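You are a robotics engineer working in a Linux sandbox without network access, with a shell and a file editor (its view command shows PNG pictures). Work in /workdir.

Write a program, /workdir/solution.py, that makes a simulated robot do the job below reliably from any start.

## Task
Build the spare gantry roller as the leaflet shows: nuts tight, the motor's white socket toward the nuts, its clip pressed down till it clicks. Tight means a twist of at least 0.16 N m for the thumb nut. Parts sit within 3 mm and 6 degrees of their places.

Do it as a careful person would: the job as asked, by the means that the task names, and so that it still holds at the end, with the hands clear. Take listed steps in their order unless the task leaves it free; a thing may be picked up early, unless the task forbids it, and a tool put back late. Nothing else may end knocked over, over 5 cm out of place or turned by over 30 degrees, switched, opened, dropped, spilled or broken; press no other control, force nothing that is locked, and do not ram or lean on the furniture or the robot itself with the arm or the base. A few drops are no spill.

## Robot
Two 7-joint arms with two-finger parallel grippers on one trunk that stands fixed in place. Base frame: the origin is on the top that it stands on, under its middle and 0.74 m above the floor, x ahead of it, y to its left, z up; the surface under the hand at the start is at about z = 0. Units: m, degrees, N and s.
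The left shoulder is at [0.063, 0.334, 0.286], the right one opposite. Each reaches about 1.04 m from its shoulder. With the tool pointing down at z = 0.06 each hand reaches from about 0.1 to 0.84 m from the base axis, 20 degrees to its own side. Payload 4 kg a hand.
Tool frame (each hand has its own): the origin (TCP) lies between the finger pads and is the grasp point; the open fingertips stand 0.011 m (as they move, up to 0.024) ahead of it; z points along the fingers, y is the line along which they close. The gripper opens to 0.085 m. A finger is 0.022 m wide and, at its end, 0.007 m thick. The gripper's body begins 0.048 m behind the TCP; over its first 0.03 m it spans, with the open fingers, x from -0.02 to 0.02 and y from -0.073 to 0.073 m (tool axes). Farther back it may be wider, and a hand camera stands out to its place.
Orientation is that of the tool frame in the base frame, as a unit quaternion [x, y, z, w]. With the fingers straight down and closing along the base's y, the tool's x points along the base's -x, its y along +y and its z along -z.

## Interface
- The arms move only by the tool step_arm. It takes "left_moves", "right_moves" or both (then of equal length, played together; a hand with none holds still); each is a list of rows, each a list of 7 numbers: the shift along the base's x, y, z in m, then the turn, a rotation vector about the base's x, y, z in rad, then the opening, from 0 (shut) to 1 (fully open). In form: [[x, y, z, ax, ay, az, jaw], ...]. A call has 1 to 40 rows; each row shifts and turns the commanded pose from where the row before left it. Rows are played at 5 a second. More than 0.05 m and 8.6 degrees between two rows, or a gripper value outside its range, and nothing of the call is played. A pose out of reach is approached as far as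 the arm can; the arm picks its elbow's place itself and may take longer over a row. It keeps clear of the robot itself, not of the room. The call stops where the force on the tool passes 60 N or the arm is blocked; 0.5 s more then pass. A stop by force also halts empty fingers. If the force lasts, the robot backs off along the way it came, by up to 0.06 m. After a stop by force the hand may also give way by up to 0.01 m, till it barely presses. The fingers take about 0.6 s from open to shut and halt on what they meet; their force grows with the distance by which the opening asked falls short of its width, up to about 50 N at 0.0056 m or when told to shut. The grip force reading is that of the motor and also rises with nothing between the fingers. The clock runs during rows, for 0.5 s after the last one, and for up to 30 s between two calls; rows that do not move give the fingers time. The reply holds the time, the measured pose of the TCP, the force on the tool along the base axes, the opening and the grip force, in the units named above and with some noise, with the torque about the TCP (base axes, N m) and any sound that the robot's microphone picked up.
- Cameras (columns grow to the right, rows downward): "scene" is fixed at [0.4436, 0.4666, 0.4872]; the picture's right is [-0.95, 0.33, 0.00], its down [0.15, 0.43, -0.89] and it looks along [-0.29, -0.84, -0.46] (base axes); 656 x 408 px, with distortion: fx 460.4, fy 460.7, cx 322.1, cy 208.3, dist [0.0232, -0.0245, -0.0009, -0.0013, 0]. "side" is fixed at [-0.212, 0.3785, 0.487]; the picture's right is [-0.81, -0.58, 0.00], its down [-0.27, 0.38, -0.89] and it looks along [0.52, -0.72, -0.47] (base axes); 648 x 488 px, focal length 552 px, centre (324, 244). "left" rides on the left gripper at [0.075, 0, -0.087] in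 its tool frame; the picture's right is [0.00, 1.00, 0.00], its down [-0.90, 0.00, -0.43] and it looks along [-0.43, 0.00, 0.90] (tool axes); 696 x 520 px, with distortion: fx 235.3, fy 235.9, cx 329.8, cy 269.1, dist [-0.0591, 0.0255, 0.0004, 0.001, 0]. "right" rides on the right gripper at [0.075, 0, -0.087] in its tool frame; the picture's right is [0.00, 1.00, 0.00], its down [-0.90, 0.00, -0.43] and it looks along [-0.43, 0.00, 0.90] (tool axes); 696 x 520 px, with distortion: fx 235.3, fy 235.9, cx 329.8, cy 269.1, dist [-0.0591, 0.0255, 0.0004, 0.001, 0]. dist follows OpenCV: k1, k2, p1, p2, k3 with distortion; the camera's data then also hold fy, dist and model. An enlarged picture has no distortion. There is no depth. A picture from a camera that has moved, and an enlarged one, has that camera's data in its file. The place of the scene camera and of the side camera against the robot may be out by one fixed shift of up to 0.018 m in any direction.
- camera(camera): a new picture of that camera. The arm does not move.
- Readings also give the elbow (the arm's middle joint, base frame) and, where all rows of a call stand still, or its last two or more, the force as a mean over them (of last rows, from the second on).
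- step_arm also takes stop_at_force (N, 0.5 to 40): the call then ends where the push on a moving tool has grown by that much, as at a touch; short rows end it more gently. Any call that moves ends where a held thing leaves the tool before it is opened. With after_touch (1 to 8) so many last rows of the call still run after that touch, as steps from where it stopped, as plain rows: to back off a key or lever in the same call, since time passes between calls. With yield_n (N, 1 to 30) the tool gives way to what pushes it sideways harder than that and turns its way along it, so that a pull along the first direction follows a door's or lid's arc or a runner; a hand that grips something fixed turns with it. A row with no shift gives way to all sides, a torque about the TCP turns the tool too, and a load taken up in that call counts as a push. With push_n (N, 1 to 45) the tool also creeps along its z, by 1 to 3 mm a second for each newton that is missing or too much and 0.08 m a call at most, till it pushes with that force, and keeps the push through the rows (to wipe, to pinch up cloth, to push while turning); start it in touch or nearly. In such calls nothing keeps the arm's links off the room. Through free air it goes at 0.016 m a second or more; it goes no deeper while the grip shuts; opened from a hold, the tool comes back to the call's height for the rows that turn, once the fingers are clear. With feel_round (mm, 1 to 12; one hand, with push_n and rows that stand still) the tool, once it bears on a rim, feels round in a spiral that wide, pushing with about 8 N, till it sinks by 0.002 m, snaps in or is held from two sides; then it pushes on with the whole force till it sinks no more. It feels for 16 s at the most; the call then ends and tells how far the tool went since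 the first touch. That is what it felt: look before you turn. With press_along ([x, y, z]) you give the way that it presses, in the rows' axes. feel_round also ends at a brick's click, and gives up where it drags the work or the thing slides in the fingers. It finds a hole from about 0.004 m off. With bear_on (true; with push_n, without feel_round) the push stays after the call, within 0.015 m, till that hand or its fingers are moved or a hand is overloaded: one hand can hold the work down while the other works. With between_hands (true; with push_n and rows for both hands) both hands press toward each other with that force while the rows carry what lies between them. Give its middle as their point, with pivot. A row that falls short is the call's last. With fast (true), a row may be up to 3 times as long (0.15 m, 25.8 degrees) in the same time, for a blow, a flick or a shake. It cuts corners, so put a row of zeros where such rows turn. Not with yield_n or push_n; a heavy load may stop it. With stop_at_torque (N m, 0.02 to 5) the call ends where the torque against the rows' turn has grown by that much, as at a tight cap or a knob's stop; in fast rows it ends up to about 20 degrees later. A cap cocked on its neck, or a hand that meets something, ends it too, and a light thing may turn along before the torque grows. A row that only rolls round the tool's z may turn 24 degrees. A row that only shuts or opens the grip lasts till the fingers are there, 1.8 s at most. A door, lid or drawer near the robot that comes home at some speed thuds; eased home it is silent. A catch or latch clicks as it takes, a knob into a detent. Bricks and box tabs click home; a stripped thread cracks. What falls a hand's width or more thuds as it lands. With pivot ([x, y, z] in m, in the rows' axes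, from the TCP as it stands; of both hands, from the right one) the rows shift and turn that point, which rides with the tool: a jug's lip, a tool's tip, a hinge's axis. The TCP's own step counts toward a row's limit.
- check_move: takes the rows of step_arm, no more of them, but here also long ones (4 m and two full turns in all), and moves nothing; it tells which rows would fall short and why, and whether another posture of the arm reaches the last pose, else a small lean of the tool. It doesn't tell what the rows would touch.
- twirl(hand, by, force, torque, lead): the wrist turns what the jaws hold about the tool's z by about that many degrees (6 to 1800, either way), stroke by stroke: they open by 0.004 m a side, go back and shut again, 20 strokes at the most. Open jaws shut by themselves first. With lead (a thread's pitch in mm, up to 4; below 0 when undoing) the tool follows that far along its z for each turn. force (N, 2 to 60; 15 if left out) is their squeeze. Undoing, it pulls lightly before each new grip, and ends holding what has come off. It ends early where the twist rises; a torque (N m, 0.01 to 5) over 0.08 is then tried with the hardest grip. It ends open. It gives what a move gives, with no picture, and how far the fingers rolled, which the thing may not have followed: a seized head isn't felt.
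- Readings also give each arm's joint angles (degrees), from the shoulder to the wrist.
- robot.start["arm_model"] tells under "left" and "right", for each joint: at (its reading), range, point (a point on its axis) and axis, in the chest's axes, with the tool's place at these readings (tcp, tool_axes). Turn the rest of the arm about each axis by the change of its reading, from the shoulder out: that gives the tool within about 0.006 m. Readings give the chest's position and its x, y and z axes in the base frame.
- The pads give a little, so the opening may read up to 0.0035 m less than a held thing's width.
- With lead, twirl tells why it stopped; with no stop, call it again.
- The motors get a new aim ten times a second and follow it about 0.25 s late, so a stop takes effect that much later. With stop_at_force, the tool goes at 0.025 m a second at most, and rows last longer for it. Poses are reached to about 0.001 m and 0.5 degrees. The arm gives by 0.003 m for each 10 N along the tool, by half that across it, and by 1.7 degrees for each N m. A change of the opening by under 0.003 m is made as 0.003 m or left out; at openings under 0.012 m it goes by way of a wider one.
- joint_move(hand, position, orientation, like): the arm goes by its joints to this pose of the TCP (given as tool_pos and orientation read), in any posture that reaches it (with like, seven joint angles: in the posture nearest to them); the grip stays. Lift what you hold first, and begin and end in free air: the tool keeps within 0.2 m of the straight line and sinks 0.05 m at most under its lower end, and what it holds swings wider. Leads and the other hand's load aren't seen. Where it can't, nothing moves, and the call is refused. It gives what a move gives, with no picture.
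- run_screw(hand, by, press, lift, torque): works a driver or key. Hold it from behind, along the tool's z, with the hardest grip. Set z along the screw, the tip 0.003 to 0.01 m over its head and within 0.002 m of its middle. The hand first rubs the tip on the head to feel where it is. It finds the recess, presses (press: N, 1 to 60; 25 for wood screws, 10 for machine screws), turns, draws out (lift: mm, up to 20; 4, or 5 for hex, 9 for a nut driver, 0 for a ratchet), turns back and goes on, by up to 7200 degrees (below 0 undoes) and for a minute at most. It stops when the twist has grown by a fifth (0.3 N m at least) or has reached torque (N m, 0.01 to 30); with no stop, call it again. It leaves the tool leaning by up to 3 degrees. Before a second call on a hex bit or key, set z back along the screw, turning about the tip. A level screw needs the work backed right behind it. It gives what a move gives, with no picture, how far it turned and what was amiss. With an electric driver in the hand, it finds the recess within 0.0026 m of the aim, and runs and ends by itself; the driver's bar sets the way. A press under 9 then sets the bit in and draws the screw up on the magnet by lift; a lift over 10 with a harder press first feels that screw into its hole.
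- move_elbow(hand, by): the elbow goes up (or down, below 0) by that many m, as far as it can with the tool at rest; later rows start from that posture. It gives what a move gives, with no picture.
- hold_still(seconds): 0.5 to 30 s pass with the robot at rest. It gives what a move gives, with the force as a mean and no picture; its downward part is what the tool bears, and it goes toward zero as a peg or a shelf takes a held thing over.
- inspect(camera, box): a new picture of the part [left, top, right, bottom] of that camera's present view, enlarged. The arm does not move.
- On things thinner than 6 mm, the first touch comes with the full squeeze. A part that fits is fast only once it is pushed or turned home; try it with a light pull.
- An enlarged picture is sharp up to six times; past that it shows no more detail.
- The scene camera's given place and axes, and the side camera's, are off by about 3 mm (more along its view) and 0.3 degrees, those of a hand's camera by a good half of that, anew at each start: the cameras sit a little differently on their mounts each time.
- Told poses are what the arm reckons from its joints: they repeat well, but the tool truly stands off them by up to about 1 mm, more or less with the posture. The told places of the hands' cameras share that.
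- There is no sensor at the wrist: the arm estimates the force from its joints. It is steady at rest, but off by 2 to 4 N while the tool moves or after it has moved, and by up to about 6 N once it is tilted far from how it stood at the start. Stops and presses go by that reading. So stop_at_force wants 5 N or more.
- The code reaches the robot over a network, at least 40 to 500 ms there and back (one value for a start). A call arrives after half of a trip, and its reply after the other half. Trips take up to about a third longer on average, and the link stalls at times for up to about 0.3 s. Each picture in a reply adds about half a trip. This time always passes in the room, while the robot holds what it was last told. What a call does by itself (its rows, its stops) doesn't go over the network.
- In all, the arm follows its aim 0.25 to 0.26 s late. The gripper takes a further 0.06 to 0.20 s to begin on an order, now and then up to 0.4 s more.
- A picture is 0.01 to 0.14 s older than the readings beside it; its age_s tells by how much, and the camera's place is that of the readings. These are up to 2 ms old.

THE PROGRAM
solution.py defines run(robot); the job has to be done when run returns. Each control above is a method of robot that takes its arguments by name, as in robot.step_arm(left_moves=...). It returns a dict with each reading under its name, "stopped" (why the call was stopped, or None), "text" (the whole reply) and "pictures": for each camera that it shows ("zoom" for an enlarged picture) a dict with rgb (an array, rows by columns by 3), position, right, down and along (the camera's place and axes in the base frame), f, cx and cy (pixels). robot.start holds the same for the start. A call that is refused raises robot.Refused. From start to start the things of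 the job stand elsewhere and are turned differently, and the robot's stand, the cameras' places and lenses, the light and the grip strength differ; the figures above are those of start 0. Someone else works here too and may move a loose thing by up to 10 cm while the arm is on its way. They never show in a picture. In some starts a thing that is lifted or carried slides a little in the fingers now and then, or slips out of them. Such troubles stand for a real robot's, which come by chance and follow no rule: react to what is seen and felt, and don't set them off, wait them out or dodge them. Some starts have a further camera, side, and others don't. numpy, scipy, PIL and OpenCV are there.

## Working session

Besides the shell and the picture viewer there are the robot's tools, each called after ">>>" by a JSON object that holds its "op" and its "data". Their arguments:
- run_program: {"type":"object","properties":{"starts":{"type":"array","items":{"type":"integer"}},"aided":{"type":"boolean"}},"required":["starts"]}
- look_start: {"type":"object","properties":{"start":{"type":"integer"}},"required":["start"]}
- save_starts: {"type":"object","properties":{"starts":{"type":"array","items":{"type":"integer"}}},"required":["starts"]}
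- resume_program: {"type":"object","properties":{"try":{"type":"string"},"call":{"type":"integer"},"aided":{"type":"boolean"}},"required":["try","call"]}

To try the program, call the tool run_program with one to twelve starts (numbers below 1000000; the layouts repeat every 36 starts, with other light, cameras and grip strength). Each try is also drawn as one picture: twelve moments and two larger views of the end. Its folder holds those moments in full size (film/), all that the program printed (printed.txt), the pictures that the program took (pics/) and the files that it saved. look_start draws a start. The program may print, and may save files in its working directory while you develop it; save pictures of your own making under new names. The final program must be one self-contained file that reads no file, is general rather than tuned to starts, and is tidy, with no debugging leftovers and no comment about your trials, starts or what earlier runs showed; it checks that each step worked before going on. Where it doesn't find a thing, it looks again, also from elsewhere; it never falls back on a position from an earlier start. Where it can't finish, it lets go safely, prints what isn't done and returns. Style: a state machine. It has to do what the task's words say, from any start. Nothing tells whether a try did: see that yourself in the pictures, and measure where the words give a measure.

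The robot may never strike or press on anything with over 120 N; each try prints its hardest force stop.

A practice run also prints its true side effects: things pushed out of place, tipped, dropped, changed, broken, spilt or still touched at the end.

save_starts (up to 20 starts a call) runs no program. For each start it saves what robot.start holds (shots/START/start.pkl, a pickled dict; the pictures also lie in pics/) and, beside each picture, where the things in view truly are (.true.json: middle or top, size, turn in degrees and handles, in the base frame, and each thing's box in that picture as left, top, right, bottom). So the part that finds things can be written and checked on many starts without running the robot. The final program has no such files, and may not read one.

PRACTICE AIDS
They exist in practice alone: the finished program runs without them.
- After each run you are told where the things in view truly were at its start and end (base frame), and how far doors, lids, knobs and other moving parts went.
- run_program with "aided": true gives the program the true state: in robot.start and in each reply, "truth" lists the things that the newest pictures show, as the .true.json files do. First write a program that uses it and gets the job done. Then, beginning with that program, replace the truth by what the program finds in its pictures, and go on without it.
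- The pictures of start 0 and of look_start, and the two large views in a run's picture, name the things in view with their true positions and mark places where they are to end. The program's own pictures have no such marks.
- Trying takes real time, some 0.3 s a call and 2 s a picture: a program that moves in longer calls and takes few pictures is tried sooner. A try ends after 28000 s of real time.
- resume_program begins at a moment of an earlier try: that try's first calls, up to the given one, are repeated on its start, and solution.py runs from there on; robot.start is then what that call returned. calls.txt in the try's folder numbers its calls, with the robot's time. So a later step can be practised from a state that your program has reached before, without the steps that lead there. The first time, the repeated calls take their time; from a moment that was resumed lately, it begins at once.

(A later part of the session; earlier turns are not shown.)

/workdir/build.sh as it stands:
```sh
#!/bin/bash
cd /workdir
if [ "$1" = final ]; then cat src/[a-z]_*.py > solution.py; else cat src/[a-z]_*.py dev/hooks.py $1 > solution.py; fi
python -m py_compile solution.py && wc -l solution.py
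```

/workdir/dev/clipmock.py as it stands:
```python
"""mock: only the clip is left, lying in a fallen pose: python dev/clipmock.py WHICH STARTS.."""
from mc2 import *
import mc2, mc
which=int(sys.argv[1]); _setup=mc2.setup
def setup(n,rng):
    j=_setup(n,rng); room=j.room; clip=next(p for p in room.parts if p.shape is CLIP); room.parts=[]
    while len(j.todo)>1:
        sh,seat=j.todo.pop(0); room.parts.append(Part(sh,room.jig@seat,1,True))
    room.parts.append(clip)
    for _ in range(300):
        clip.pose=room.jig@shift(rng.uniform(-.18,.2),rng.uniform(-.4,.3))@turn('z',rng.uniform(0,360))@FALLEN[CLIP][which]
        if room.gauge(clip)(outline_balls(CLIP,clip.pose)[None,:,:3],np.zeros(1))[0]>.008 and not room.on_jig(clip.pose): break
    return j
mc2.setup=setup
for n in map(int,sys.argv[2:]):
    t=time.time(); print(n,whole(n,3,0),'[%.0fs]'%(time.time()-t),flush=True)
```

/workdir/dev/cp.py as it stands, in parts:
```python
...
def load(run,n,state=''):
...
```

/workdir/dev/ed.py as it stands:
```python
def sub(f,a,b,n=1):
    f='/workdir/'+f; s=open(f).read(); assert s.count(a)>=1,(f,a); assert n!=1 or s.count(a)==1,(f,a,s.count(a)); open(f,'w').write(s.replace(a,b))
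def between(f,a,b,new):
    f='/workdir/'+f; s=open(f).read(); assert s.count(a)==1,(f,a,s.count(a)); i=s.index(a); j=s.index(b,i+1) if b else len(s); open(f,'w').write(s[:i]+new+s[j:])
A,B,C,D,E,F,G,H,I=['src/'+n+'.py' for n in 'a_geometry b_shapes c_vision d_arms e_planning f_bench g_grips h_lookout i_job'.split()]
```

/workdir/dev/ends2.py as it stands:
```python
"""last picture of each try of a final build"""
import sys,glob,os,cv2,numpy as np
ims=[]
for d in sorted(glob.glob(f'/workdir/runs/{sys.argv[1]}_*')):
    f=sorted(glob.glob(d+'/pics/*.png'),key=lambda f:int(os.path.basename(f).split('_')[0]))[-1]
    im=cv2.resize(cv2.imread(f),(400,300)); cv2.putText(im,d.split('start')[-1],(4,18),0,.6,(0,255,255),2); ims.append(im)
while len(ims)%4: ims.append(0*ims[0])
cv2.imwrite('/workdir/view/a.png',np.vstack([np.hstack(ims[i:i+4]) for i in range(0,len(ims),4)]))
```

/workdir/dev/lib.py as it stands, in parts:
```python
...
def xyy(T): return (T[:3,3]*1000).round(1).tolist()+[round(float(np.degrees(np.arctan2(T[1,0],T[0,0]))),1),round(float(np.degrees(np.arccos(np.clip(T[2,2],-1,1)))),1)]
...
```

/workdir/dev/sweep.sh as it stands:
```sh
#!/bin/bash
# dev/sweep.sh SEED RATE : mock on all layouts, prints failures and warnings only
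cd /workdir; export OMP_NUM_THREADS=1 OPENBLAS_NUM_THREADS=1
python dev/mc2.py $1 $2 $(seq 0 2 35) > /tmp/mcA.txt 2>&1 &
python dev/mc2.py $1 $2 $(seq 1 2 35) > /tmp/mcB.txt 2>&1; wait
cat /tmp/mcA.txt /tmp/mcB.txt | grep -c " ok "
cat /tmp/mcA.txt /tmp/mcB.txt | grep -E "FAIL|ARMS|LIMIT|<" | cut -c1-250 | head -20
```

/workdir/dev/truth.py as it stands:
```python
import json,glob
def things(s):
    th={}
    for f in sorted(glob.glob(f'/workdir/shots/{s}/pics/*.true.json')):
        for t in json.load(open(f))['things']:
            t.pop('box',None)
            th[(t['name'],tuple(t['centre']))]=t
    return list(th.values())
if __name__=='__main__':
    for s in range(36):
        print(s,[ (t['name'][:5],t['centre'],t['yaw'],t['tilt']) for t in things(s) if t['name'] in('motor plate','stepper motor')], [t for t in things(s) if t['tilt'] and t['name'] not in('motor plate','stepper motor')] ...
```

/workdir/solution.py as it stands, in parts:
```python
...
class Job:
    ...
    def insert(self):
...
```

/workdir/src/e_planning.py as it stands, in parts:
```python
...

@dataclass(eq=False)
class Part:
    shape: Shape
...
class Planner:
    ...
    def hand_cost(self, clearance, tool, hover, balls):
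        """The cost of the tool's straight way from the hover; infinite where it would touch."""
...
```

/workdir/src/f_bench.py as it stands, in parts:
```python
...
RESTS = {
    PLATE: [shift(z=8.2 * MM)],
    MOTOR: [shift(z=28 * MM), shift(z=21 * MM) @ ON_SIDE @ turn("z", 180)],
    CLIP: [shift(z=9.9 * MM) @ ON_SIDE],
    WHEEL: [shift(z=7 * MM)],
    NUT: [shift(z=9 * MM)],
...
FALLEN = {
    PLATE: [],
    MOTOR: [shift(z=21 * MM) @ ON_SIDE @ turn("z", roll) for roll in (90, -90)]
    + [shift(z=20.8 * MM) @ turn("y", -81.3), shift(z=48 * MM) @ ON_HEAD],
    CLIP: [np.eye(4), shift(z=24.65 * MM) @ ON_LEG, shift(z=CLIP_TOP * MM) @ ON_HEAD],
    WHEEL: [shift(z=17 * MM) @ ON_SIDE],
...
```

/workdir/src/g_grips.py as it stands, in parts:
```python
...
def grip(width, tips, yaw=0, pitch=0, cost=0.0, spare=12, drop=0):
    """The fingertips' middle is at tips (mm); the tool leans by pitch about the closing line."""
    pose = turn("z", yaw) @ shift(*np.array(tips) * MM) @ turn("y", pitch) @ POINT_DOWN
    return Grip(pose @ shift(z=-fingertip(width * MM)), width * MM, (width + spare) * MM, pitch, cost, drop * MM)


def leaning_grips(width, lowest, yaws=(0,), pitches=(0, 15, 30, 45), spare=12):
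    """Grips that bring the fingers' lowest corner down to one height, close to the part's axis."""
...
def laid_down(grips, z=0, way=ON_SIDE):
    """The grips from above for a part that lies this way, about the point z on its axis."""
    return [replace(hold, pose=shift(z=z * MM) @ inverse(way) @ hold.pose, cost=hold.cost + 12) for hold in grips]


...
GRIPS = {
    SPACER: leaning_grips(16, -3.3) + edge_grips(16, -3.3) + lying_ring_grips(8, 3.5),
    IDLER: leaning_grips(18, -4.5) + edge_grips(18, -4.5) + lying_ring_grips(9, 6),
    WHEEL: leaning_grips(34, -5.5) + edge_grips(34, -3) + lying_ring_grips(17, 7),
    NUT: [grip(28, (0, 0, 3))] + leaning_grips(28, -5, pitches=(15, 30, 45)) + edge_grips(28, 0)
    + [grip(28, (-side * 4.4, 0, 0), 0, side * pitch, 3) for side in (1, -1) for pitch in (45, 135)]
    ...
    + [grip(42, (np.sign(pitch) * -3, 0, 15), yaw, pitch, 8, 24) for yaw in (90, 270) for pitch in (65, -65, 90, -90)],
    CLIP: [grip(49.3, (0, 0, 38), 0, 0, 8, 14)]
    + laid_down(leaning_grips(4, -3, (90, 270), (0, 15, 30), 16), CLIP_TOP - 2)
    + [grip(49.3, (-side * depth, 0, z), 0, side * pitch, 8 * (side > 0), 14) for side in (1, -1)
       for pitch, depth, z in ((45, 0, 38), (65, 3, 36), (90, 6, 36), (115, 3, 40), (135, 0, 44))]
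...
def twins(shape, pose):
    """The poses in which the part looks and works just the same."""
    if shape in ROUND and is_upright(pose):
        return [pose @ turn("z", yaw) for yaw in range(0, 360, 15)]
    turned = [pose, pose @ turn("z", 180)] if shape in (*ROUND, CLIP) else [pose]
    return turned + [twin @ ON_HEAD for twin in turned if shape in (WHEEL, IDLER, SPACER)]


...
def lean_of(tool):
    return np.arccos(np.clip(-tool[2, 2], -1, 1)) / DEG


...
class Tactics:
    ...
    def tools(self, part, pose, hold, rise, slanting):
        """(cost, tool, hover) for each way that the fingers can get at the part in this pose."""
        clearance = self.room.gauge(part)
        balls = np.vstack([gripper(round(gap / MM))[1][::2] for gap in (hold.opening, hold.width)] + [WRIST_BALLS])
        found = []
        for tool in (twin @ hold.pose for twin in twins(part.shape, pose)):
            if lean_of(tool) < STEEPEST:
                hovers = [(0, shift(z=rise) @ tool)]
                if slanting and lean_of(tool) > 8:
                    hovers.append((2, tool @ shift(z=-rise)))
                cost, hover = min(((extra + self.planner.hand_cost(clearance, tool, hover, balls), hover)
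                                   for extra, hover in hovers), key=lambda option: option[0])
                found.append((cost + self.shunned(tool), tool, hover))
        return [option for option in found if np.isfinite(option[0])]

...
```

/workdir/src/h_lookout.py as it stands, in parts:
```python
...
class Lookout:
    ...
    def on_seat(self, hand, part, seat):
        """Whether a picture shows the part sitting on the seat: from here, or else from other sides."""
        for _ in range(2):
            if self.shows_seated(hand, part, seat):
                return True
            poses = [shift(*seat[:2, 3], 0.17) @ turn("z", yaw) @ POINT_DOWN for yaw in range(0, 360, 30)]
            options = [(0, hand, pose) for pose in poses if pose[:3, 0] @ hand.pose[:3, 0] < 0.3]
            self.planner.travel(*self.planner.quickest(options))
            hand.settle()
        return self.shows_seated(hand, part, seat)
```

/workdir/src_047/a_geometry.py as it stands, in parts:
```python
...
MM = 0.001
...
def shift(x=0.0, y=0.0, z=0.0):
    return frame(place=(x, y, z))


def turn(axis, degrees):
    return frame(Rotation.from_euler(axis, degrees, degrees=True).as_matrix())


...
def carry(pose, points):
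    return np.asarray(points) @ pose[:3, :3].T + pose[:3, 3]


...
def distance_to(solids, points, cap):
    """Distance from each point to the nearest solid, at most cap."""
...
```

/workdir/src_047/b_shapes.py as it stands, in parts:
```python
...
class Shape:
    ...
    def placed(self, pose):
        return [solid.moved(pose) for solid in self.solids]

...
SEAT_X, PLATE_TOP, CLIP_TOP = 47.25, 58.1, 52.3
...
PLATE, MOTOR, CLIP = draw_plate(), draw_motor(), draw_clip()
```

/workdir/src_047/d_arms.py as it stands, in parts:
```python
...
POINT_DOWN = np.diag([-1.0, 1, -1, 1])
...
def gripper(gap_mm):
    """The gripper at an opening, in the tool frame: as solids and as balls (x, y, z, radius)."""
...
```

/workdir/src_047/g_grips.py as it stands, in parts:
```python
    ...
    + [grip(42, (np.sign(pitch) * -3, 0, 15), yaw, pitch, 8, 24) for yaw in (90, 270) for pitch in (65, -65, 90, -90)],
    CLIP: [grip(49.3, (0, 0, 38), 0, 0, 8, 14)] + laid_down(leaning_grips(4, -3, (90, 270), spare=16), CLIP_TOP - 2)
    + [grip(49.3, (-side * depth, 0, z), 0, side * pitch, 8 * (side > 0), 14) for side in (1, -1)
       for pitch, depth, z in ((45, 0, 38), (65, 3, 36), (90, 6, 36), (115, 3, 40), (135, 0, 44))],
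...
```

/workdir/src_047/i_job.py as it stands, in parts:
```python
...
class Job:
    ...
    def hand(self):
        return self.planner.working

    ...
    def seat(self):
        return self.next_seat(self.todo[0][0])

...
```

```bash
cd /workdir && cp final_046.py solution.py; export OMP_NUM_THREADS=1 OPENBLAS_NUM_THREADS=1; (SRC=src_047 timeout 400 python dev/mc2.py 22 0.05 6 19 > /tmp/o1.txt 2>&1 &); SRC=src_047 timeout 400 python dev/mc2.py 22 0.05 34 | cut -c1-220; sleep 15; cut -c1-220 /tmp/o1.txt; python - <<'X'
import sys; sys.path.insert(0,'/workdir/dev')
from lib import *
C=pickle.load(open('/workdir/dev/clips.pkl','rb')); print(xyy(C[6][2]))
for n in (6,34,19): print(n,xyy(pickle.load(open(f'/tmp/room{n}.pkl','rb'))[0]))
X
```

```text
34 ok drop-spacer aside-nut*3 [65s]
6 ok drop-nut aside-clip [22s]
19 FAIL <verify: no arm can get there>*12 GAVEUP [[178.5, -280.0, 33.0, 0.0, 0.0, 0]] [38s]
[154.8, -527.7, 9.8, -38.5, 89.8]
6 [282.8, -26.6, 0.0, 0.3, 0.1]
34 [277.6, -26.9, 0.0, 0.1, 0.0]
19 [227.6, -290.7, 0.0, -0.3, 0.1]
```

```bash
cd /workdir && grep -n "def distance" -A8 src/a_geometry.py | head -12; python - <<'X'
import sys; sys.path.insert(0,'/workdir/dev')
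from lib import *
def own(shape,pose,tool,way,gap):
    b=gripper(round(gap/MM))[1]; c=carry(tool,b[:,:3])
    P=(c+np.linspace(0,1,40)[:,None,None]*way).reshape(-1,3)
    return (distance_to(shape.placed(pose),P,.05)-np.tile(b[:,3],40)).min()*1e3
for hold in laid_down(leaning_grips(4,-3,(90,270),spare=16),CLIP_TOP-2):
    for name,pose in (('side',RESTS[CLIP][0]),('leg',FALLEN[CLIP][1])):
        for tw in twins(CLIP,pose):
            tool=tw@hold.pose
            if lean_of(tool)<52: print(name,hold.pitch,'vertical %.1f slant %.1f'%(own(CLIP,pose,tool,np.array([0,0,.075]),hold.opening),own(CLIP,pose,tool,-.075*tool[:3,2],hold.opening)))
worst={}
for sh in GRIPS:
    for i,hold in enumerate(GRIPS[sh]):
        for k,pose in enumerate(RESTS[sh]+FALLEN[sh]):
            for tw in twins(sh,pose)[:4]:
                tool=tw@hold.pose
                if lean_of(tool)<52:
                    v=own(sh,pose,tool,np.array([0,0,.075]),hold.opening)
                    if v<1: worst[sh.name,i,hold.pitch,k]=round(v,1)
print(worst)
X
```

```text
123:    def distance(self, points):
124-        return (points @ self.planes[:, :3].T + self.planes[:, 3]).max(-1)
125-
126-    def blocks(self, points, eye, inset):
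127-        """Which of the sight lines from the eye to the points pass through the body."""
128-        near = points @ self.planes[:, :3].T + self.planes[:, 3] + inset
129-        far = self.planes[:, :3] @ eye + self.planes[:, 3] + inset
130-        crossing = near / np.where(near == far, 1e-12, near - far)
131-        enters = np.where(near > 0, np.where(far > 0, np.inf, crossing), 0).max(1)
--
156:def distance_to(solids, points, cap):
157-    """Distance from each point to the nearest solid, at most cap."""
side -45 vertical 5.0 slant 3.8
leg -45 vertical -1.0 slant 3.8
side -30 vertical 6.0 slant 6.0
side -15 vertical 5.5 slant 5.5
side 0 vertical 6.0 slant 6.0
side 15 vertical 5.5 slant 5.5
side 30 vertical 6.0 slant 6.0
side 45 vertical 5.0 slant 3.8
leg 45 vertical -1.0 slant 3.8
side -45 vertical 5.0 slant 3.8
leg -45 vertical -1.0 slant 3.8
side -30 vertical 6.0 slant 6.0
side -15 vertical 5.5 slant 5.5
side 0 vertical 6.0 slant 6.0
side 15 vertical 5.5 slant 5.5
side 30 vertical 6.0 slant 6.0
side 45 vertical 5.0 slant 3.8
leg 45 vertical -1.0 slant 3.8
{('nut', 16, 30, 2): np.float64(-2.3), ('nut', 17, -30, 2): np.float64(-2.3)}
```

```bash
cd /workdir && python - <<'X'
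import sys; sys.path.insert(0,'/workdir/dev')
from ed import *
sub(G,"""    CLIP: [grip(49.3, (0, 0, 38), 0, 0, 8, 14)]
    + laid_down(leaning_grips(4, -3, (90, 270), (0, 15, 30), 16), CLIP_TOP - 2)
""","""    CLIP: [grip(49.3, (0, 0, 38), 0, 0, 8, 14)] + laid_down(leaning_grips(4, -3, (90, 270), spare=16), CLIP_TOP - 2)
""")
sub(G,"""@dataclass
class Plan:""","""def fouls(shape, pose, hold, tool, hover):
    \"\"\"Whether the open fingers would meet a leg of the clip on their way from the hover; other parts have none.\"\"\"
    if shape is not CLIP:
        return False
    fingers = carry(tool, gripper(round(hold.opening / MM))[1][:, :3])
    swept = fingers + np.linspace(0, 1, 20)[:, None, None] * (hover - tool)[:3, 3]
    return distance_to(shape.placed(pose), swept.reshape(-1, 3), MM).min() < 0


@dataclass
class Plan:""")
sub(G,"""                cost, hover = min(((extra + self.planner.hand_cost(clearance, tool, hover, balls), hover)
                                   for extra, hover in hovers), key=lambda option: option[0])
""","""                costs = [(extra + self.planner.hand_cost(clearance, tool, hover, balls), hover)
                         for extra, hover in hovers if not fouls(part.shape, pose, hold, tool, hover)]
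                cost, hover = min(costs, key=lambda option: option[0], default=(np.inf, None))
""")
sub(H,"""            poses = [shift(*seat[:2, 3], 0.17) @ turn("z", yaw) @ POINT_DOWN for yaw in range(0, 360, 30)]
            options = [(0, hand, pose) for pose in poses if pose[:3, 0] @ hand.pose[:3, 0] < 0.3]
""","""            tools = [turn("z", yaw) @ turn("y", lean) @ POINT_DOWN
                     for lean in (0, -20, 20) for yaw in range(0, 360, 30)]
            options = [(lean_of(tool) / 2, hand, shift(*seat[:3, 3]) @ tool @ shift(z=seat[2, 3] - 0.17))
                       for tool in tools if tool[:3, 0] @ hand.pose[:3, 0] < 0.3]
""")
X
awk 'length>120' src/*.py; export OMP_NUM_THREADS=1 OPENBLAS_NUM_THREADS=1; (timeout 400 python dev/mc2.py 22 0.05 6 19 > /tmp/o1.txt 2>&1 &); timeout 400 python dev/mc2.py 22 0.05 34 | cut -c1-220; cut -c1-220 /tmp/o1.txt
```

```text
34 ok drop-spacer aside-nut*3 [59s]
6 ok drop-nut aside-clip [24s]
```

```bash
cd /workdir && sleep 20; cut -c1-220 /tmp/o1.txt; export OMP_NUM_THREADS=1 OPENBLAS_NUM_THREADS=1
(timeout 500 python dev/clipmock.py 1 $(seq 0 2 35) > /tmp/c1.txt 2>&1 &) ; timeout 500 python dev/clipmock.py 1 $(seq 1 2 35) > /tmp/c2.txt 2>&1; sleep 15; cat /tmp/c1.txt /tmp/c2.txt | grep -c " ok "; grep -hv " ok " /tmp/c1.txt /tmp/c2.txt | cut -c1-200; (dev/sweep.sh 23 0.05 > /tmp/sweep23.txt 2>&1 &)
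```

```text
6 ok drop-nut aside-clip [24s]
34
8 FAIL <choose: no way to take the clip>*13 GAVEUP [[268.8, -337.9, 24.6, 27.9, 90.0, 90]] [29s]
```

```bash
cd /workdir && sleep 30; cut -c1-300 /tmp/o1.txt; cat /tmp/c1.txt /tmp/c2.txt | wc -l; ps aux | grep -E "mc2|clipmock" | grep -v grep | cut -c1-160
```

```text
6 ok drop-nut aside-clip [24s]
19 ok drop-wheel*3 aside-nut*3 aside-clip [129s]
36
```

```bash
cd /workdir && sed -n 1,32p src/a_geometry.py; for i in $(seq 56); do [ -s /tmp/sweep23.txt ] && break; sleep 10; done; cat /tmp/sweep23.txt
```

```text
"""Builds the spare gantry roller on its jig.

The parts are found by fitting their known shapes to the hand cameras' pictures.
A small planner picks the hand, the grip and the arm's posture, and a state
machine takes every part through finding, picking, seating and checking.
Poses are 4 x 4 matrices in metres; the drawings of the parts are in millimetres.
"""
import contextlib
import copy
import functools
import itertools
import re
from dataclasses import dataclass, replace

import cv2
import numpy as np
from scipy import ndimage
from scipy.optimize import least_squares
from scipy.spatial import ConvexHull, cKDTree
from scipy.spatial.transform import Rotation

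MM = 0.001
DEG = np.pi / 180
HANDS = ("left", "right")


# ---------------------------------------------------------------- geometry

def norm(vectors):
    return np.linalg.norm(vectors, axis=-1)
```

```bash
cd /workdir && for i in $(seq 56); do [ -s /tmp/sweep23.txt ] && break; sleep 10; done; cat /tmp/sweep23.txt
```

```text
35
8 FAIL <choose: no way to take the spacer>*13 GAVEUP [[65.3, -13.2, 5.0, 23.1, 0.0, 0]] [76s]
7 ok <choose: no way to take the nut> aside-motor aside-nut drop-nut aside-nut drop-nut aside-nut*2 drop-clip aside-clip*2 [61s]
```

```bash
cd /workdir && ./build.sh final && cp solution.py final_052.py && rm -rf src_052 && cp -r src src_052 && ls runs | sed 's/.*start//' | sort -nu | awk '$1>3500' | paste -sd' '; (SRC=src_047 timeout 400 python dev/mc2.py 23 0.05 8 > /tmp/o2.txt 2>&1 &)
```

```text
2544 solution.py
fake_3430 3506 3543 3581
```

>>> {"op": "run_program", "data": {"starts": [3608,3636,3673,3711,3755,3796,3834,3873]}}

```text
start 3608: the program ran to its end; ended at 1135 s after 445 calls; force stops 0; side effects: none; picture: runs/052_start3608/film.png
truly, at the start (base frame, m): spacer middle [0.225, 0.086, 0.005], turned 172.0 degrees; spacer middle [0.226, 0.196, 0.005], turned -49.0 degrees; grooved wheel middle [0.298, 0.157, 0.007], turned 125.0 degrees; spacer middle [0.234, 0.137, 0.005], turned 49.0 degrees; spacer middle [0.131, 0.044, 0.005], turned 147.0 degrees; grooved wheel middle [0.299, 0.078, 0.007], turned 50.0 degrees; spacer middle [0.366, 0.291, 0.005], turned -165.0 degrees; spacer middle [0.21, -0.159, 0.005], turned -74.0 degrees; grooved wheel middle [0.456, 0.195, 0.007], turned -144.0 degrees; belt idler middle [0.184, 0.258, 0.006], turned 136.0 degrees; belt idler middle [0.399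, 0.144, 0.006], turned 75.0 degrees; motor plate middle [0.228, -0.275, 0.024], turned 92.0 degrees; stepper motor middle [0.183, -0.52, 0.038], turned -132.0 degrees; thumb nut middle [0.492, -0.416, 0.009], turned -146.0 degrees; thumb nut middle [0.09, -0.432, 0.009], turned -101.0 degrees; thumb nut middle [0.065, -0.162, 0.009], turned 142.0 degrees
truly, at the end (base frame, m): spacer middle [0.231, -0.072, 0.021], turned 156.0 degrees; spacer middle [0.231, -0.072, 0.045], turned -65.0 degrees; grooved wheel middle [0.231, -0.072, 0.033], turned 91.0 degrees; spacer middle [0.231, 0.012, 0.045], turned 49.0 degrees; spacer middle [0.18, -0.029, 0.021], turned 124.0 degrees; grooved wheel middle [0.231, 0.012, 0.033], turned 61.0 degrees; spacer middle [0.18, -0.029, 0.045], turned -167.0 degrees; spacer middle [0.231, 0.012, 0.021], turned -44.0 degrees; grooved wheel middle [0.18, -0.029, 0.033], turned -131.0 degrees; belt idler middle [0.257, -0.044, 0.037], turned -141.0 degrees; belt idler middle [0.258, -0.016, 0.037], turned 86.0 degrees; motor plate middle [0.234, -0.03, 0.061], turned -90.0 degrees; stepper motor middle [0.276, -0.03, 0.067], turned -90.0 degrees; thumb nut middle [0.232, 0.012, 0.067], turned -159.0 degrees; thumb nut middle [0.18, -0.029, 0.067], turned 146.0 degrees; thumb nut middle [0.231, -0.072, 0.067], turned 85.0 degrees
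approach: the plate is not where it was
A nut stands fast at a twist of 0.41 N m.
A nut stands fast at a twist of 0.38 N m.
A nut stands fast at a twist of 0.54 N m.
The clip has clicked; the gantry roller is built.

start 3636: the program ran to its end; ended at 933 s after 434 calls; force stops 0; side effects: none; picture: runs/052_start3636/film.png
truly, at the start (base frame, m): spacer middle [0.278, 0.045, 0.005], turned -119.0 degrees; spacer middle [0.423, -0.154, 0.005], turned 155.0 degrees; grooved wheel middle [0.368, -0.115, 0.007], turned 115.0 degrees; spacer middle [0.268, -0.032, 0.005], turned -90.0 degrees; spacer middle [0.47, -0.122, 0.005], turned 147.0 degrees; grooved wheel middle [0.292, -0.172, 0.007], turned -19.0 degrees; spacer middle [0.414, -0.285, 0.005], turned -145.0 degrees; spacer middle [0.181, -0.212, 0.005], turned 179.0 degrees; grooved wheel middle [0.114, 0.04, 0.007], turned 144.0 degrees; belt idler middle [0.154, -0.322, 0.006], turned -116.0 degrees; belt idler middle [0.365, -0.194, 0.006], turned -131.0 degrees; motor plate middle [0.129, -0.526, 0.011], turned -92.0 degrees; stepper motor middle [0.362, -0.751, 0.038], turned 97.0 degrees; thumb nut middle [0.162, -0.393, 0.009], turned 62.0 degrees; thumb nut middle [0.283, -0.61, 0.009], turned -82.0 degrees; thumb nut middle [0.23, -0.793, 0.009], turned 95.0 degrees
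truly, at the end (base frame, m): spacer middle [0.23, -0.329, 0.045], turned -73.0 degrees; spacer middle [0.23, -0.329, 0.021], turned 83.0 degrees; grooved wheel middle [0.28, -0.372, 0.033], turned 119.0 degrees; spacer middle [0.282, -0.288, 0.045], turned -94.0 degrees; spacer middle [0.28, -0.372, 0.045], turned 68.0 degrees; grooved wheel middle [0.282, -0.288, 0.033], turned -19.0 degrees; spacer middle [0.282, -0.288, 0.021], turned 170.0 degrees; spacer middle [0.28, -0.371, 0.021], turned -166.0 degrees; grooved wheel middle [0.23, -0.329, 0.033], turned 179.0 degrees; belt idler middle [0.307, -0.344, 0.037], turned -83.0 degrees; belt idler middle [0.308, -0.316, 0.037], turned -141.0 degrees; motor plate middle [0.284, -0.33, 0.061], turned -91.0 degrees; stepper motor middle [0.326, -0.331, 0.067], turned -91.0 degrees; thumb nut middle [0.23, -0.329, 0.067], turned -97.0 degrees; thumb nut middle [0.282, -0.288, 0.067], turned -122.0 degrees; thumb nut middle [0.281, -0.372, 0.067], turned -152.0 degrees
pick: the fingers did not get the spacer
A nut stands fast at a twist of 0.41 N m.
A nut stands fast at a twist of 0.40 N m.
A nut stands fast at a twist of 0.34 N m.
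The clip has clicked; the gantry roller is built.

start 3673: the program ran to its end; ended at 1088 s after 447 calls; force stops 0; side effects: none; picture: runs/052_start3673/film.png
truly, at the start (base frame, m): spacer middle [0.183, -0.148, 0.005], turned 95.0 degrees; spacer middle [0.305, -0.146, 0.005], turned 9.0 degrees; grooved wheel middle [0.17, 0.361, 0.007], turned -73.0 degrees; spacer middle [0.382, 0.273, 0.005], turned -146.0 degrees; spacer middle [0.282, 0.115, 0.005], turned -171.0 degrees; grooved wheel middle [0.089, 0.014, 0.007], turned 85.0 degrees; spacer middle [0.275, 0.283, 0.005], turned -26.0 degrees; spacer middle [0.339, 0.207, 0.005], turned -130.0 degrees; grooved wheel middle [0.229, 0.208, 0.007], turned 77.0 degrees; belt idler middle [0.106, 0.091, 0.006], turned 100.0 degrees; belt idler middle [0.33, 0.151, 0.006], turned -64.0 degrees; motor plate middle [0.09, 0.172, 0.011], turned 37.0 degrees; stepper motor middle [0.113, -0.143, 0.038], turned 82.0 degrees; thumb nut middle [0.194, -0.488, 0.009], turned -144.0 degrees; thumb nut middle [0.136, -0.239, 0.009], turned -13.0 degrees; thumb nut middle [0.343, -0.262, 0.009], turned 70.0 degrees
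truly, at the end (base frame, m): spacer middle [0.179, -0.03, 0.021], turned 94.0 degrees; spacer middle [0.231, 0.012, 0.021], turned 39.0 degrees; grooved wheel middle [0.23, -0.072, 0.033], turned -30.0 degrees; spacer middle [0.179, -0.03, 0.045], turned -147.0 degrees; spacer middle [0.23, -0.072, 0.021], turned 172.0 degrees; grooved wheel middle [0.179, -0.029, 0.033], turned 98.0 degrees; spacer middle [0.23, -0.072, 0.045], turned -41.0 degrees; spacer middle [0.231, 0.012, 0.045], turned -131.0 degrees; grooved wheel middle [0.231, 0.012, 0.033], turned 92.0 degrees; belt idler middle [0.257, -0.044, 0.037], turned 70.0 degrees; belt idler middle [0.257, -0.016, 0.037], turned -84.0 degrees; motor plate middle [0.233, -0.03, 0.061], turned -90.0 degrees; stepper motor middle [0.275, -0.03, 0.067], turned -90.0 degrees; thumb nut middle [0.23, -0.072, 0.067], turned -74.0 degrees; thumb nut middle [0.179, -0.029, 0.067], turned 2.0 degrees; thumb nut middle [0.231, 0.012, 0.067], turned 72.0 degrees
A nut stands fast at a twist of 0.76 N m.
A nut stands fast at a twist of 0.28 N m.
A nut stands fast at a twist of 0.70 N m.
The clip has clicked; the gantry roller is built.

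start 3711: the program ran to its end; ended at 1029 s after 437 calls; force stops 0; side effects: none; picture: runs/052_start3711/film.png
truly, at the start (base frame, m): spacer middle [0.462, 0.136, 0.005], turned -115.0 degrees; spacer middle [0.427, 0.062, 0.005], turned -155.0 degrees; grooved wheel middle [0.222, 0.114, 0.007], turned 111.0 degrees; spacer middle [0.046, 0.132, 0.005], turned 176.0 degrees; spacer middle [0.059, 0.258, 0.005], turned 132.0 degrees; grooved wheel middle [0.309, 0.229, 0.007], turned 157.0 degrees; spacer middle [0.178, -0.1, 0.005], turned -132.0 degrees; spacer middle [0.248, 0.166, 0.005], turned -14.0 degrees; grooved wheel middle [0.334, 0.352, 0.007], turned 64.0 degrees; belt idler middle [0.425, 0.201, 0.006], turned -166.0 degrees; belt idler middle [0.079, 0.055, 0.006], turned -67.0 degrees; motor plate middle [0.375, -0.2, 0.019], turned 14.0 degrees; stepper motor middle [0.245, -0.52, 0.038], turned -109.0 degrees; thumb nut middle [0.518, -0.405, 0.009], turned -84.0 degrees; thumb nut middle [0.181, -0.291, 0.009], turned 17.0 degrees; thumb nut middle [0.266, -0.311, 0.009], turned -158.0 degrees
truly, at the end (base frame, m): spacer middle [0.281, -0.072, 0.045], turned -115.0 degrees; spacer middle [0.28, -0.072, 0.021], turned -158.0 degrees; grooved wheel middle [0.281, 0.012, 0.033], turned 87.0 degrees; grooved wheel middle [0.281, -0.072, 0.033], turned 165.0 degrees; grooved wheel middle [0.229, -0.029, 0.033], turned 23.0 degrees; belt idler middle [0.307, -0.016, 0.037], turned 161.0 degrees; motor plate middle [0.284, -0.03, 0.061], turned -91.0 degrees; stepper motor middle [0.326, -0.031, 0.067], turned -91.0 degrees; thumb nut middle [0.281, 0.012, 0.067], turned -168.0 degrees; thumb nut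 middle [0.229, -0.029, 0.067], turned -65.0 degrees; thumb nut middle [0.28, -0.072, 0.067], turned 15.0 degrees; motor clip middle [0.329, -0.031, 0.083], turned -90.0 degrees; bolt plate middle [0.283, -0.03, 0.036], turned -91.0 degrees; plate rest middle [0.291, -0.168, 0.007], turned -82.0 degrees; roller leaflet middle [0.597, -0.064, 0.133], turned -93.0 degrees; motor block middle [0.26, -0.395, 0.015], turned -90.0 degrees
A nut stands fast at a twist of 0.32 N m.
A nut stands fast at a twist of 0.30 N m.
A nut stands fast at a twist of 0.43 N m.
bring: the right arm was stopped: stopped (right hand): the held thing left the tool; the commanded pose is now the measured one
The clip has clicked; the gantry roller is built.

start 3755: the program ran to its end; ended at 1041 s after 467 calls; force stops 0; side effects: none; picture: runs/052_start3755/film.png
truly, at the start (base frame, m): spacer middle [0.381, 0.325, 0.005], turned -143.0 degrees; spacer middle [0.3, 0.117, 0.005], turned -73.0 degrees; grooved wheel middle [0.399, -0.094, 0.007], turned -155.0 degrees; spacer middle [0.321, 0.345, 0.005], turned -68.0 degrees; spacer middle [0.177, -0.055, 0.005], turned 177.0 degrees; grooved wheel middle [0.148, 0.338, 0.007], turned -11.0 degrees; spacer middle [0.282, -0.161, 0.005], turned -134.0 degrees; spacer middle [0.133, -0.078, 0.005], turned -108.0 degrees; grooved wheel middle [0.197, 0.088, 0.007], turned -159.0 degrees; belt idler middle [0.257, 0.283, 0.006], turned 138.0 degrees; belt idler middle [0.305, 0.271, 0.006], turned -38.0 degrees; motor plate middle [0.158, -0.199, 0.013], turned 178.0 degrees; stepper motor middle [0.391, -0.266, 0.038], turned 8.0 degrees; thumb nut middle [0.18, -0.433, 0.009], turned -84.0 degrees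; thumb nut middle [0.334, -0.336, 0.009], turned -167.0 degrees; thumb nut middle [0.176, -0.305, 0.009], turned -95.0 degrees
truly, at the end (base frame, m): spacer middle [0.281, -0.071, 0.045], turned -174.0 degrees; spacer middle [0.28, -0.071, 0.021], turned -99.0 degrees; grooved wheel middle [0.281, -0.071, 0.033], turned -119.0 degrees; spacer middle [0.23, -0.029, 0.045], turned -70.0 degrees; spacer middle [0.23, -0.029, 0.021], turned 169.0 degrees; grooved wheel middle [0.23, -0.029, 0.033], turned -56.0 degrees; spacer middle [0.282, 0.012, 0.021], turned -123.0 degrees; spacer middle [0.281, 0.013, 0.045], turned -115.0 degrees; grooved wheel middle [0.282, 0.013, 0.033], turned -174.0 degrees; belt idler middle [0.307, -0.016, 0.037], turned 129.0 degrees; belt idler middle [0.307, -0.044, 0.037], turned -93.0 degrees; motor plate middle [0.284, -0.029, 0.061], turned -90.0 degrees; stepper motor middle [0.326, -0.029, 0.067], turned -90.0 degrees; thumb nut middle [0.281, -0.072, 0.067], turned 33.0 degrees; thumb nut middle [0.282, 0.012, 0.067], turned -157.0 degrees; thumb nut middle [0.23, -0.029, 0.067], turned 50.0 degrees
bring: the right arm was stopped: stopped (right hand): the held thing left the tool; the commanded pose is now the measured one
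bring: the right arm was stopped: stopped (right hand): the held thing left the tool; the commanded pose is now the measured one
A nut stands fast at a twist of 0.34 N m.
A nut stands fast at a twist of 0.28 N m.
A nut stands fast at a twist of 0.31 N m.
The clip has clicked; the gantry roller is built.

start 3796: the program ran to its end; ended at 1004 s after 461 calls; force stops 0; side effects: none; picture: runs/052_start3796/film.png
truly, at the start (base frame, m): spacer middle [0.402, -0.141, 0.005], turned -23.0 degrees; spacer middle [0.365, -0.177, 0.005], turned -148.0 degrees; grooved wheel middle [0.102, -0.091, 0.007], turned 164.0 degrees; spacer middle [0.192, -0.244, 0.005], turned -71.0 degrees; spacer middle [0.429, -0.277, 0.005], turned 151.0 degrees; grooved wheel middle [0.281, -0.141, 0.007], turned -127.0 degrees; spacer middle [0.179, -0.195, 0.005], turned 58.0 degrees; spacer middle [0.131, -0.188, 0.005], turned 140.0 degrees; grooved wheel middle [0.348, -0.014, 0.007], turned -167.0 degrees; belt idler middle [0.139, -0.032, 0.006], turned -145.0 degrees; belt idler middle [0.416, -0.196, 0.006], turned 96.0 degrees; motor plate middle [0.139, -0.531, 0.011], turned -174.0 degrees; stepper motor middle [0.41, -0.482, 0.038], turned -12.0 degrees; thumb nut middle [0.509, -0.759, 0.009], turned 47.0 degrees; thumb nut middle [0.326, -0.806, 0.009], turned -96.0 degrees; thumb nut middle [0.309, -0.434, 0.009], turned -43.0 degrees
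truly, at the end (base frame, m): spacer middle [0.28, -0.372, 0.045], turned -55.0 degrees; spacer middle [0.23, -0.329, 0.021], turned -111.0 degrees; grooved wheel middle [0.23, -0.329, 0.033], turned -171.0 degrees; spacer middle [0.23, -0.329, 0.045], turned -61.0 degrees; spacer middle [0.282, -0.288, 0.021], turned 91.0 degrees; grooved wheel middle [0.282, -0.288, 0.033], turned -124.0 degrees; spacer middle [0.281, -0.372, 0.021], turned -18.0 degrees; spacer middle [0.282, -0.288, 0.045], turned 159.0 degrees; grooved wheel middle [0.281, -0.372, 0.033], turned -153.0 degrees; belt idler middle [0.307, -0.344, 0.037], turned -114.0 degrees; belt idler middle [0.307, -0.316, 0.037], turned 91.0 degrees; motor plate middle [0.284, -0.33, 0.061], turned -91.0 degrees; stepper motor middle [0.326, -0.33, 0.067], turned -91.0 degrees; thumb nut middle [0.23, -0.329, 0.067], turned 58.0 degrees; thumb nut middle [0.28, -0.372, 0.067], turned -93.0 degrees; thumb nut middle [0.282, -0.288, 0.067], turned -131.0 degrees
pick: the fingers did not get the spacer
A nut stands fast at a twist of 0.35 N m.
A nut stands fast at a twist of 0.55 N m.
A nut stands fast at a twist of 0.38 N m.
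The clip has clicked; the gantry roller is built.

start 3834: the program ran to its end; ended at 1008 s after 467 calls; force stops 0; side effects: none; picture: runs/052_start3834/film.png
truly, at the start (base frame, m): spacer middle [0.258, 0.529, 0.005], turned 148.0 degrees; spacer middle [0.423, 0.021, 0.005], turned 94.0 degrees; grooved wheel middle [0.363, 0.564, 0.007], turned -2.0 degrees; spacer middle [0.395, 0.207, 0.005], turned -46.0 degrees; spacer middle [0.204, 0.357, 0.005], turned 19.0 degrees; grooved wheel middle [0.307, 0.415, 0.007], turned -43.0 degrees; spacer middle [0.389, 0.15, 0.005], turned -140.0 degrees; spacer middle [0.242, 0.383, 0.005], turned -86.0 degrees; grooved wheel middle [0.267, 0.276, 0.007], turned 79.0 degrees; belt idler middle [0.343, 0.311, 0.006], turned -48.0 degrees; belt idler middle [0.497, 0.45, 0.006], turned -121.0 degrees; motor plate middle [0.194, -0.013, 0.023], turned 44.0 degrees; stepper motor middle [0.34, -0.166, 0.038], turned 158.0 degrees; thumb nut middle [0.372, 0.055, 0.009], turned 64.0 degrees; thumb nut middle [0.135, -0.186, 0.009], turned 156.0 degrees; thumb nut middle [0.122, -0.255, 0.009], turned 133.0 degrees
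truly, at the end (base frame, m): spacer middle [0.23, 0.171, 0.045], turned -165.0 degrees; spacer middle [0.23, 0.171, 0.021], turned 124.0 degrees; grooved wheel middle [0.23, 0.171, 0.033], turned -62.0 degrees; spacer middle [0.28, 0.128, 0.021], turned -45.0 degrees; spacer middle [0.281, 0.212, 0.045], turned 17.0 degrees; grooved wheel middle [0.28, 0.128, 0.033], turned -60.0 degrees; spacer middle [0.281, 0.212, 0.021], turned -141.0 degrees; spacer middle [0.28, 0.128, 0.045], turned -73.0 degrees; grooved wheel middle [0.282, 0.212, 0.033], turned 92.0 degrees; belt idler middle [0.307, 0.184, 0.037], turned -63.0 degrees; belt idler middle [0.307, 0.156, 0.037], turned -70.0 degrees; motor plate middle [0.284, 0.17, 0.061], turned -91.0 degrees; stepper motor middle [0.326, 0.169, 0.067], turned -91.0 degrees; thumb nut middle [0.282, 0.212, 0.067], turned -2.0 degrees; thumb nut middle [0.281, 0.128, 0.067], turned 55.0 degrees; thumb nut middle [0.23, 0.171, 0.067], turned -166.0 degrees
A nut stands fast at a twist of 0.52 N m.
A nut stands fast at a twist of 0.43 N m.
run_down: no room to turn the nut
A nut stands fast at a twist of 0.29 N m.
The clip has clicked; the gantry roller is built.

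start 3873: the program ran to its end; ended at 1061 s after 423 calls; force stops 0; side effects: none; picture: runs/052_start3873/film.png
truly, at the start (base frame, m): spacer middle [0.443, 0.242, 0.005], turned 26.0 degrees; spacer middle [0.424, -0.005, 0.005], turned -57.0 degrees; grooved wheel middle [0.177, 0.099, 0.007], turned -51.0 degrees; spacer middle [0.11, 0.042, 0.005], turned -154.0 degrees; spacer middle [0.175, 0.048, 0.005], turned -27.0 degrees; grooved wheel middle [0.234, 0.367, 0.007], turned -81.0 degrees; spacer middle [0.339, 0.206, 0.005], turned 169.0 degrees; spacer middle [0.159, -0.038, 0.005], turned 15.0 degrees; grooved wheel middle [0.135, 0.199, 0.007], turned 173.0 degrees; belt idler middle [0.368, 0.079, 0.006], turned -131.0 degrees; belt idler middle [0.321, 0.27, 0.006], turned 120.0 degrees; motor plate middle [0.234, -0.2, 0.025], turned 60.0 degrees; stepper motor middle [0.081, -0.169, 0.038], turned -155.0 degrees; thumb nut middle [0.094, -0.247, 0.009], turned 131.0 degrees; thumb nut middle [0.378, -0.495, 0.009], turned 17.0 degrees; thumb nut middle [0.387, -0.127, 0.009], turned 76.0 degrees
truly, at the end (base frame, m): spacer middle [0.23, -0.029, 0.045], turned 28.0 degrees; spacer middle [0.282, 0.013, 0.021], turned -41.0 degrees; grooved wheel middle [0.282, 0.013, 0.033], turned -81.0 degrees; spacer middle [0.282, 0.013, 0.045], turned -154.0 degrees; spacer middle [0.281, -0.071, 0.021], turned -74.0 degrees; grooved wheel middle [0.23, -0.029, 0.033], turned -91.0 degrees; spacer middle [0.281, -0.071, 0.045], turned 154.0 degrees; spacer middle [0.23, -0.029, 0.021], turned 14.0 degrees; grooved wheel middle [0.281, -0.071, 0.033], turned -173.0 degrees; belt idler middle [0.308, -0.016, 0.037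], turned -113.0 degrees; belt idler middle [0.307, -0.044, 0.037], turned 98.0 degrees; motor plate middle [0.284, -0.03, 0.061], turned -90.0 degrees; stepper motor middle [0.327, -0.03, 0.067], turned -90.0 degrees; thumb nut middle [0.23, -0.029, 0.067], turned 128.0 degrees; thumb nut middle [0.281, -0.072, 0.067], turned 53.0 degrees; thumb nut middle [0.282, 0.012, 0.067], turned -32.0 degrees
A nut stands fast at a twist of 0.42 N m.
A nut stands fast at a twist of 0.35 N m.
A nut stands fast at a twist of 0.31 N m.
The clip has clicked; the gantry roller is built.
```

```bash
cd /workdir; cut -c1-200 /tmp/o2.txt
python dev/ends2.py 052
```

```text
8 FAIL <choose: no way to take the spacer>*13 GAVEUP [[65.3, -13.2, 5.0, 23.1, 0.0, 0]] [89s]
```

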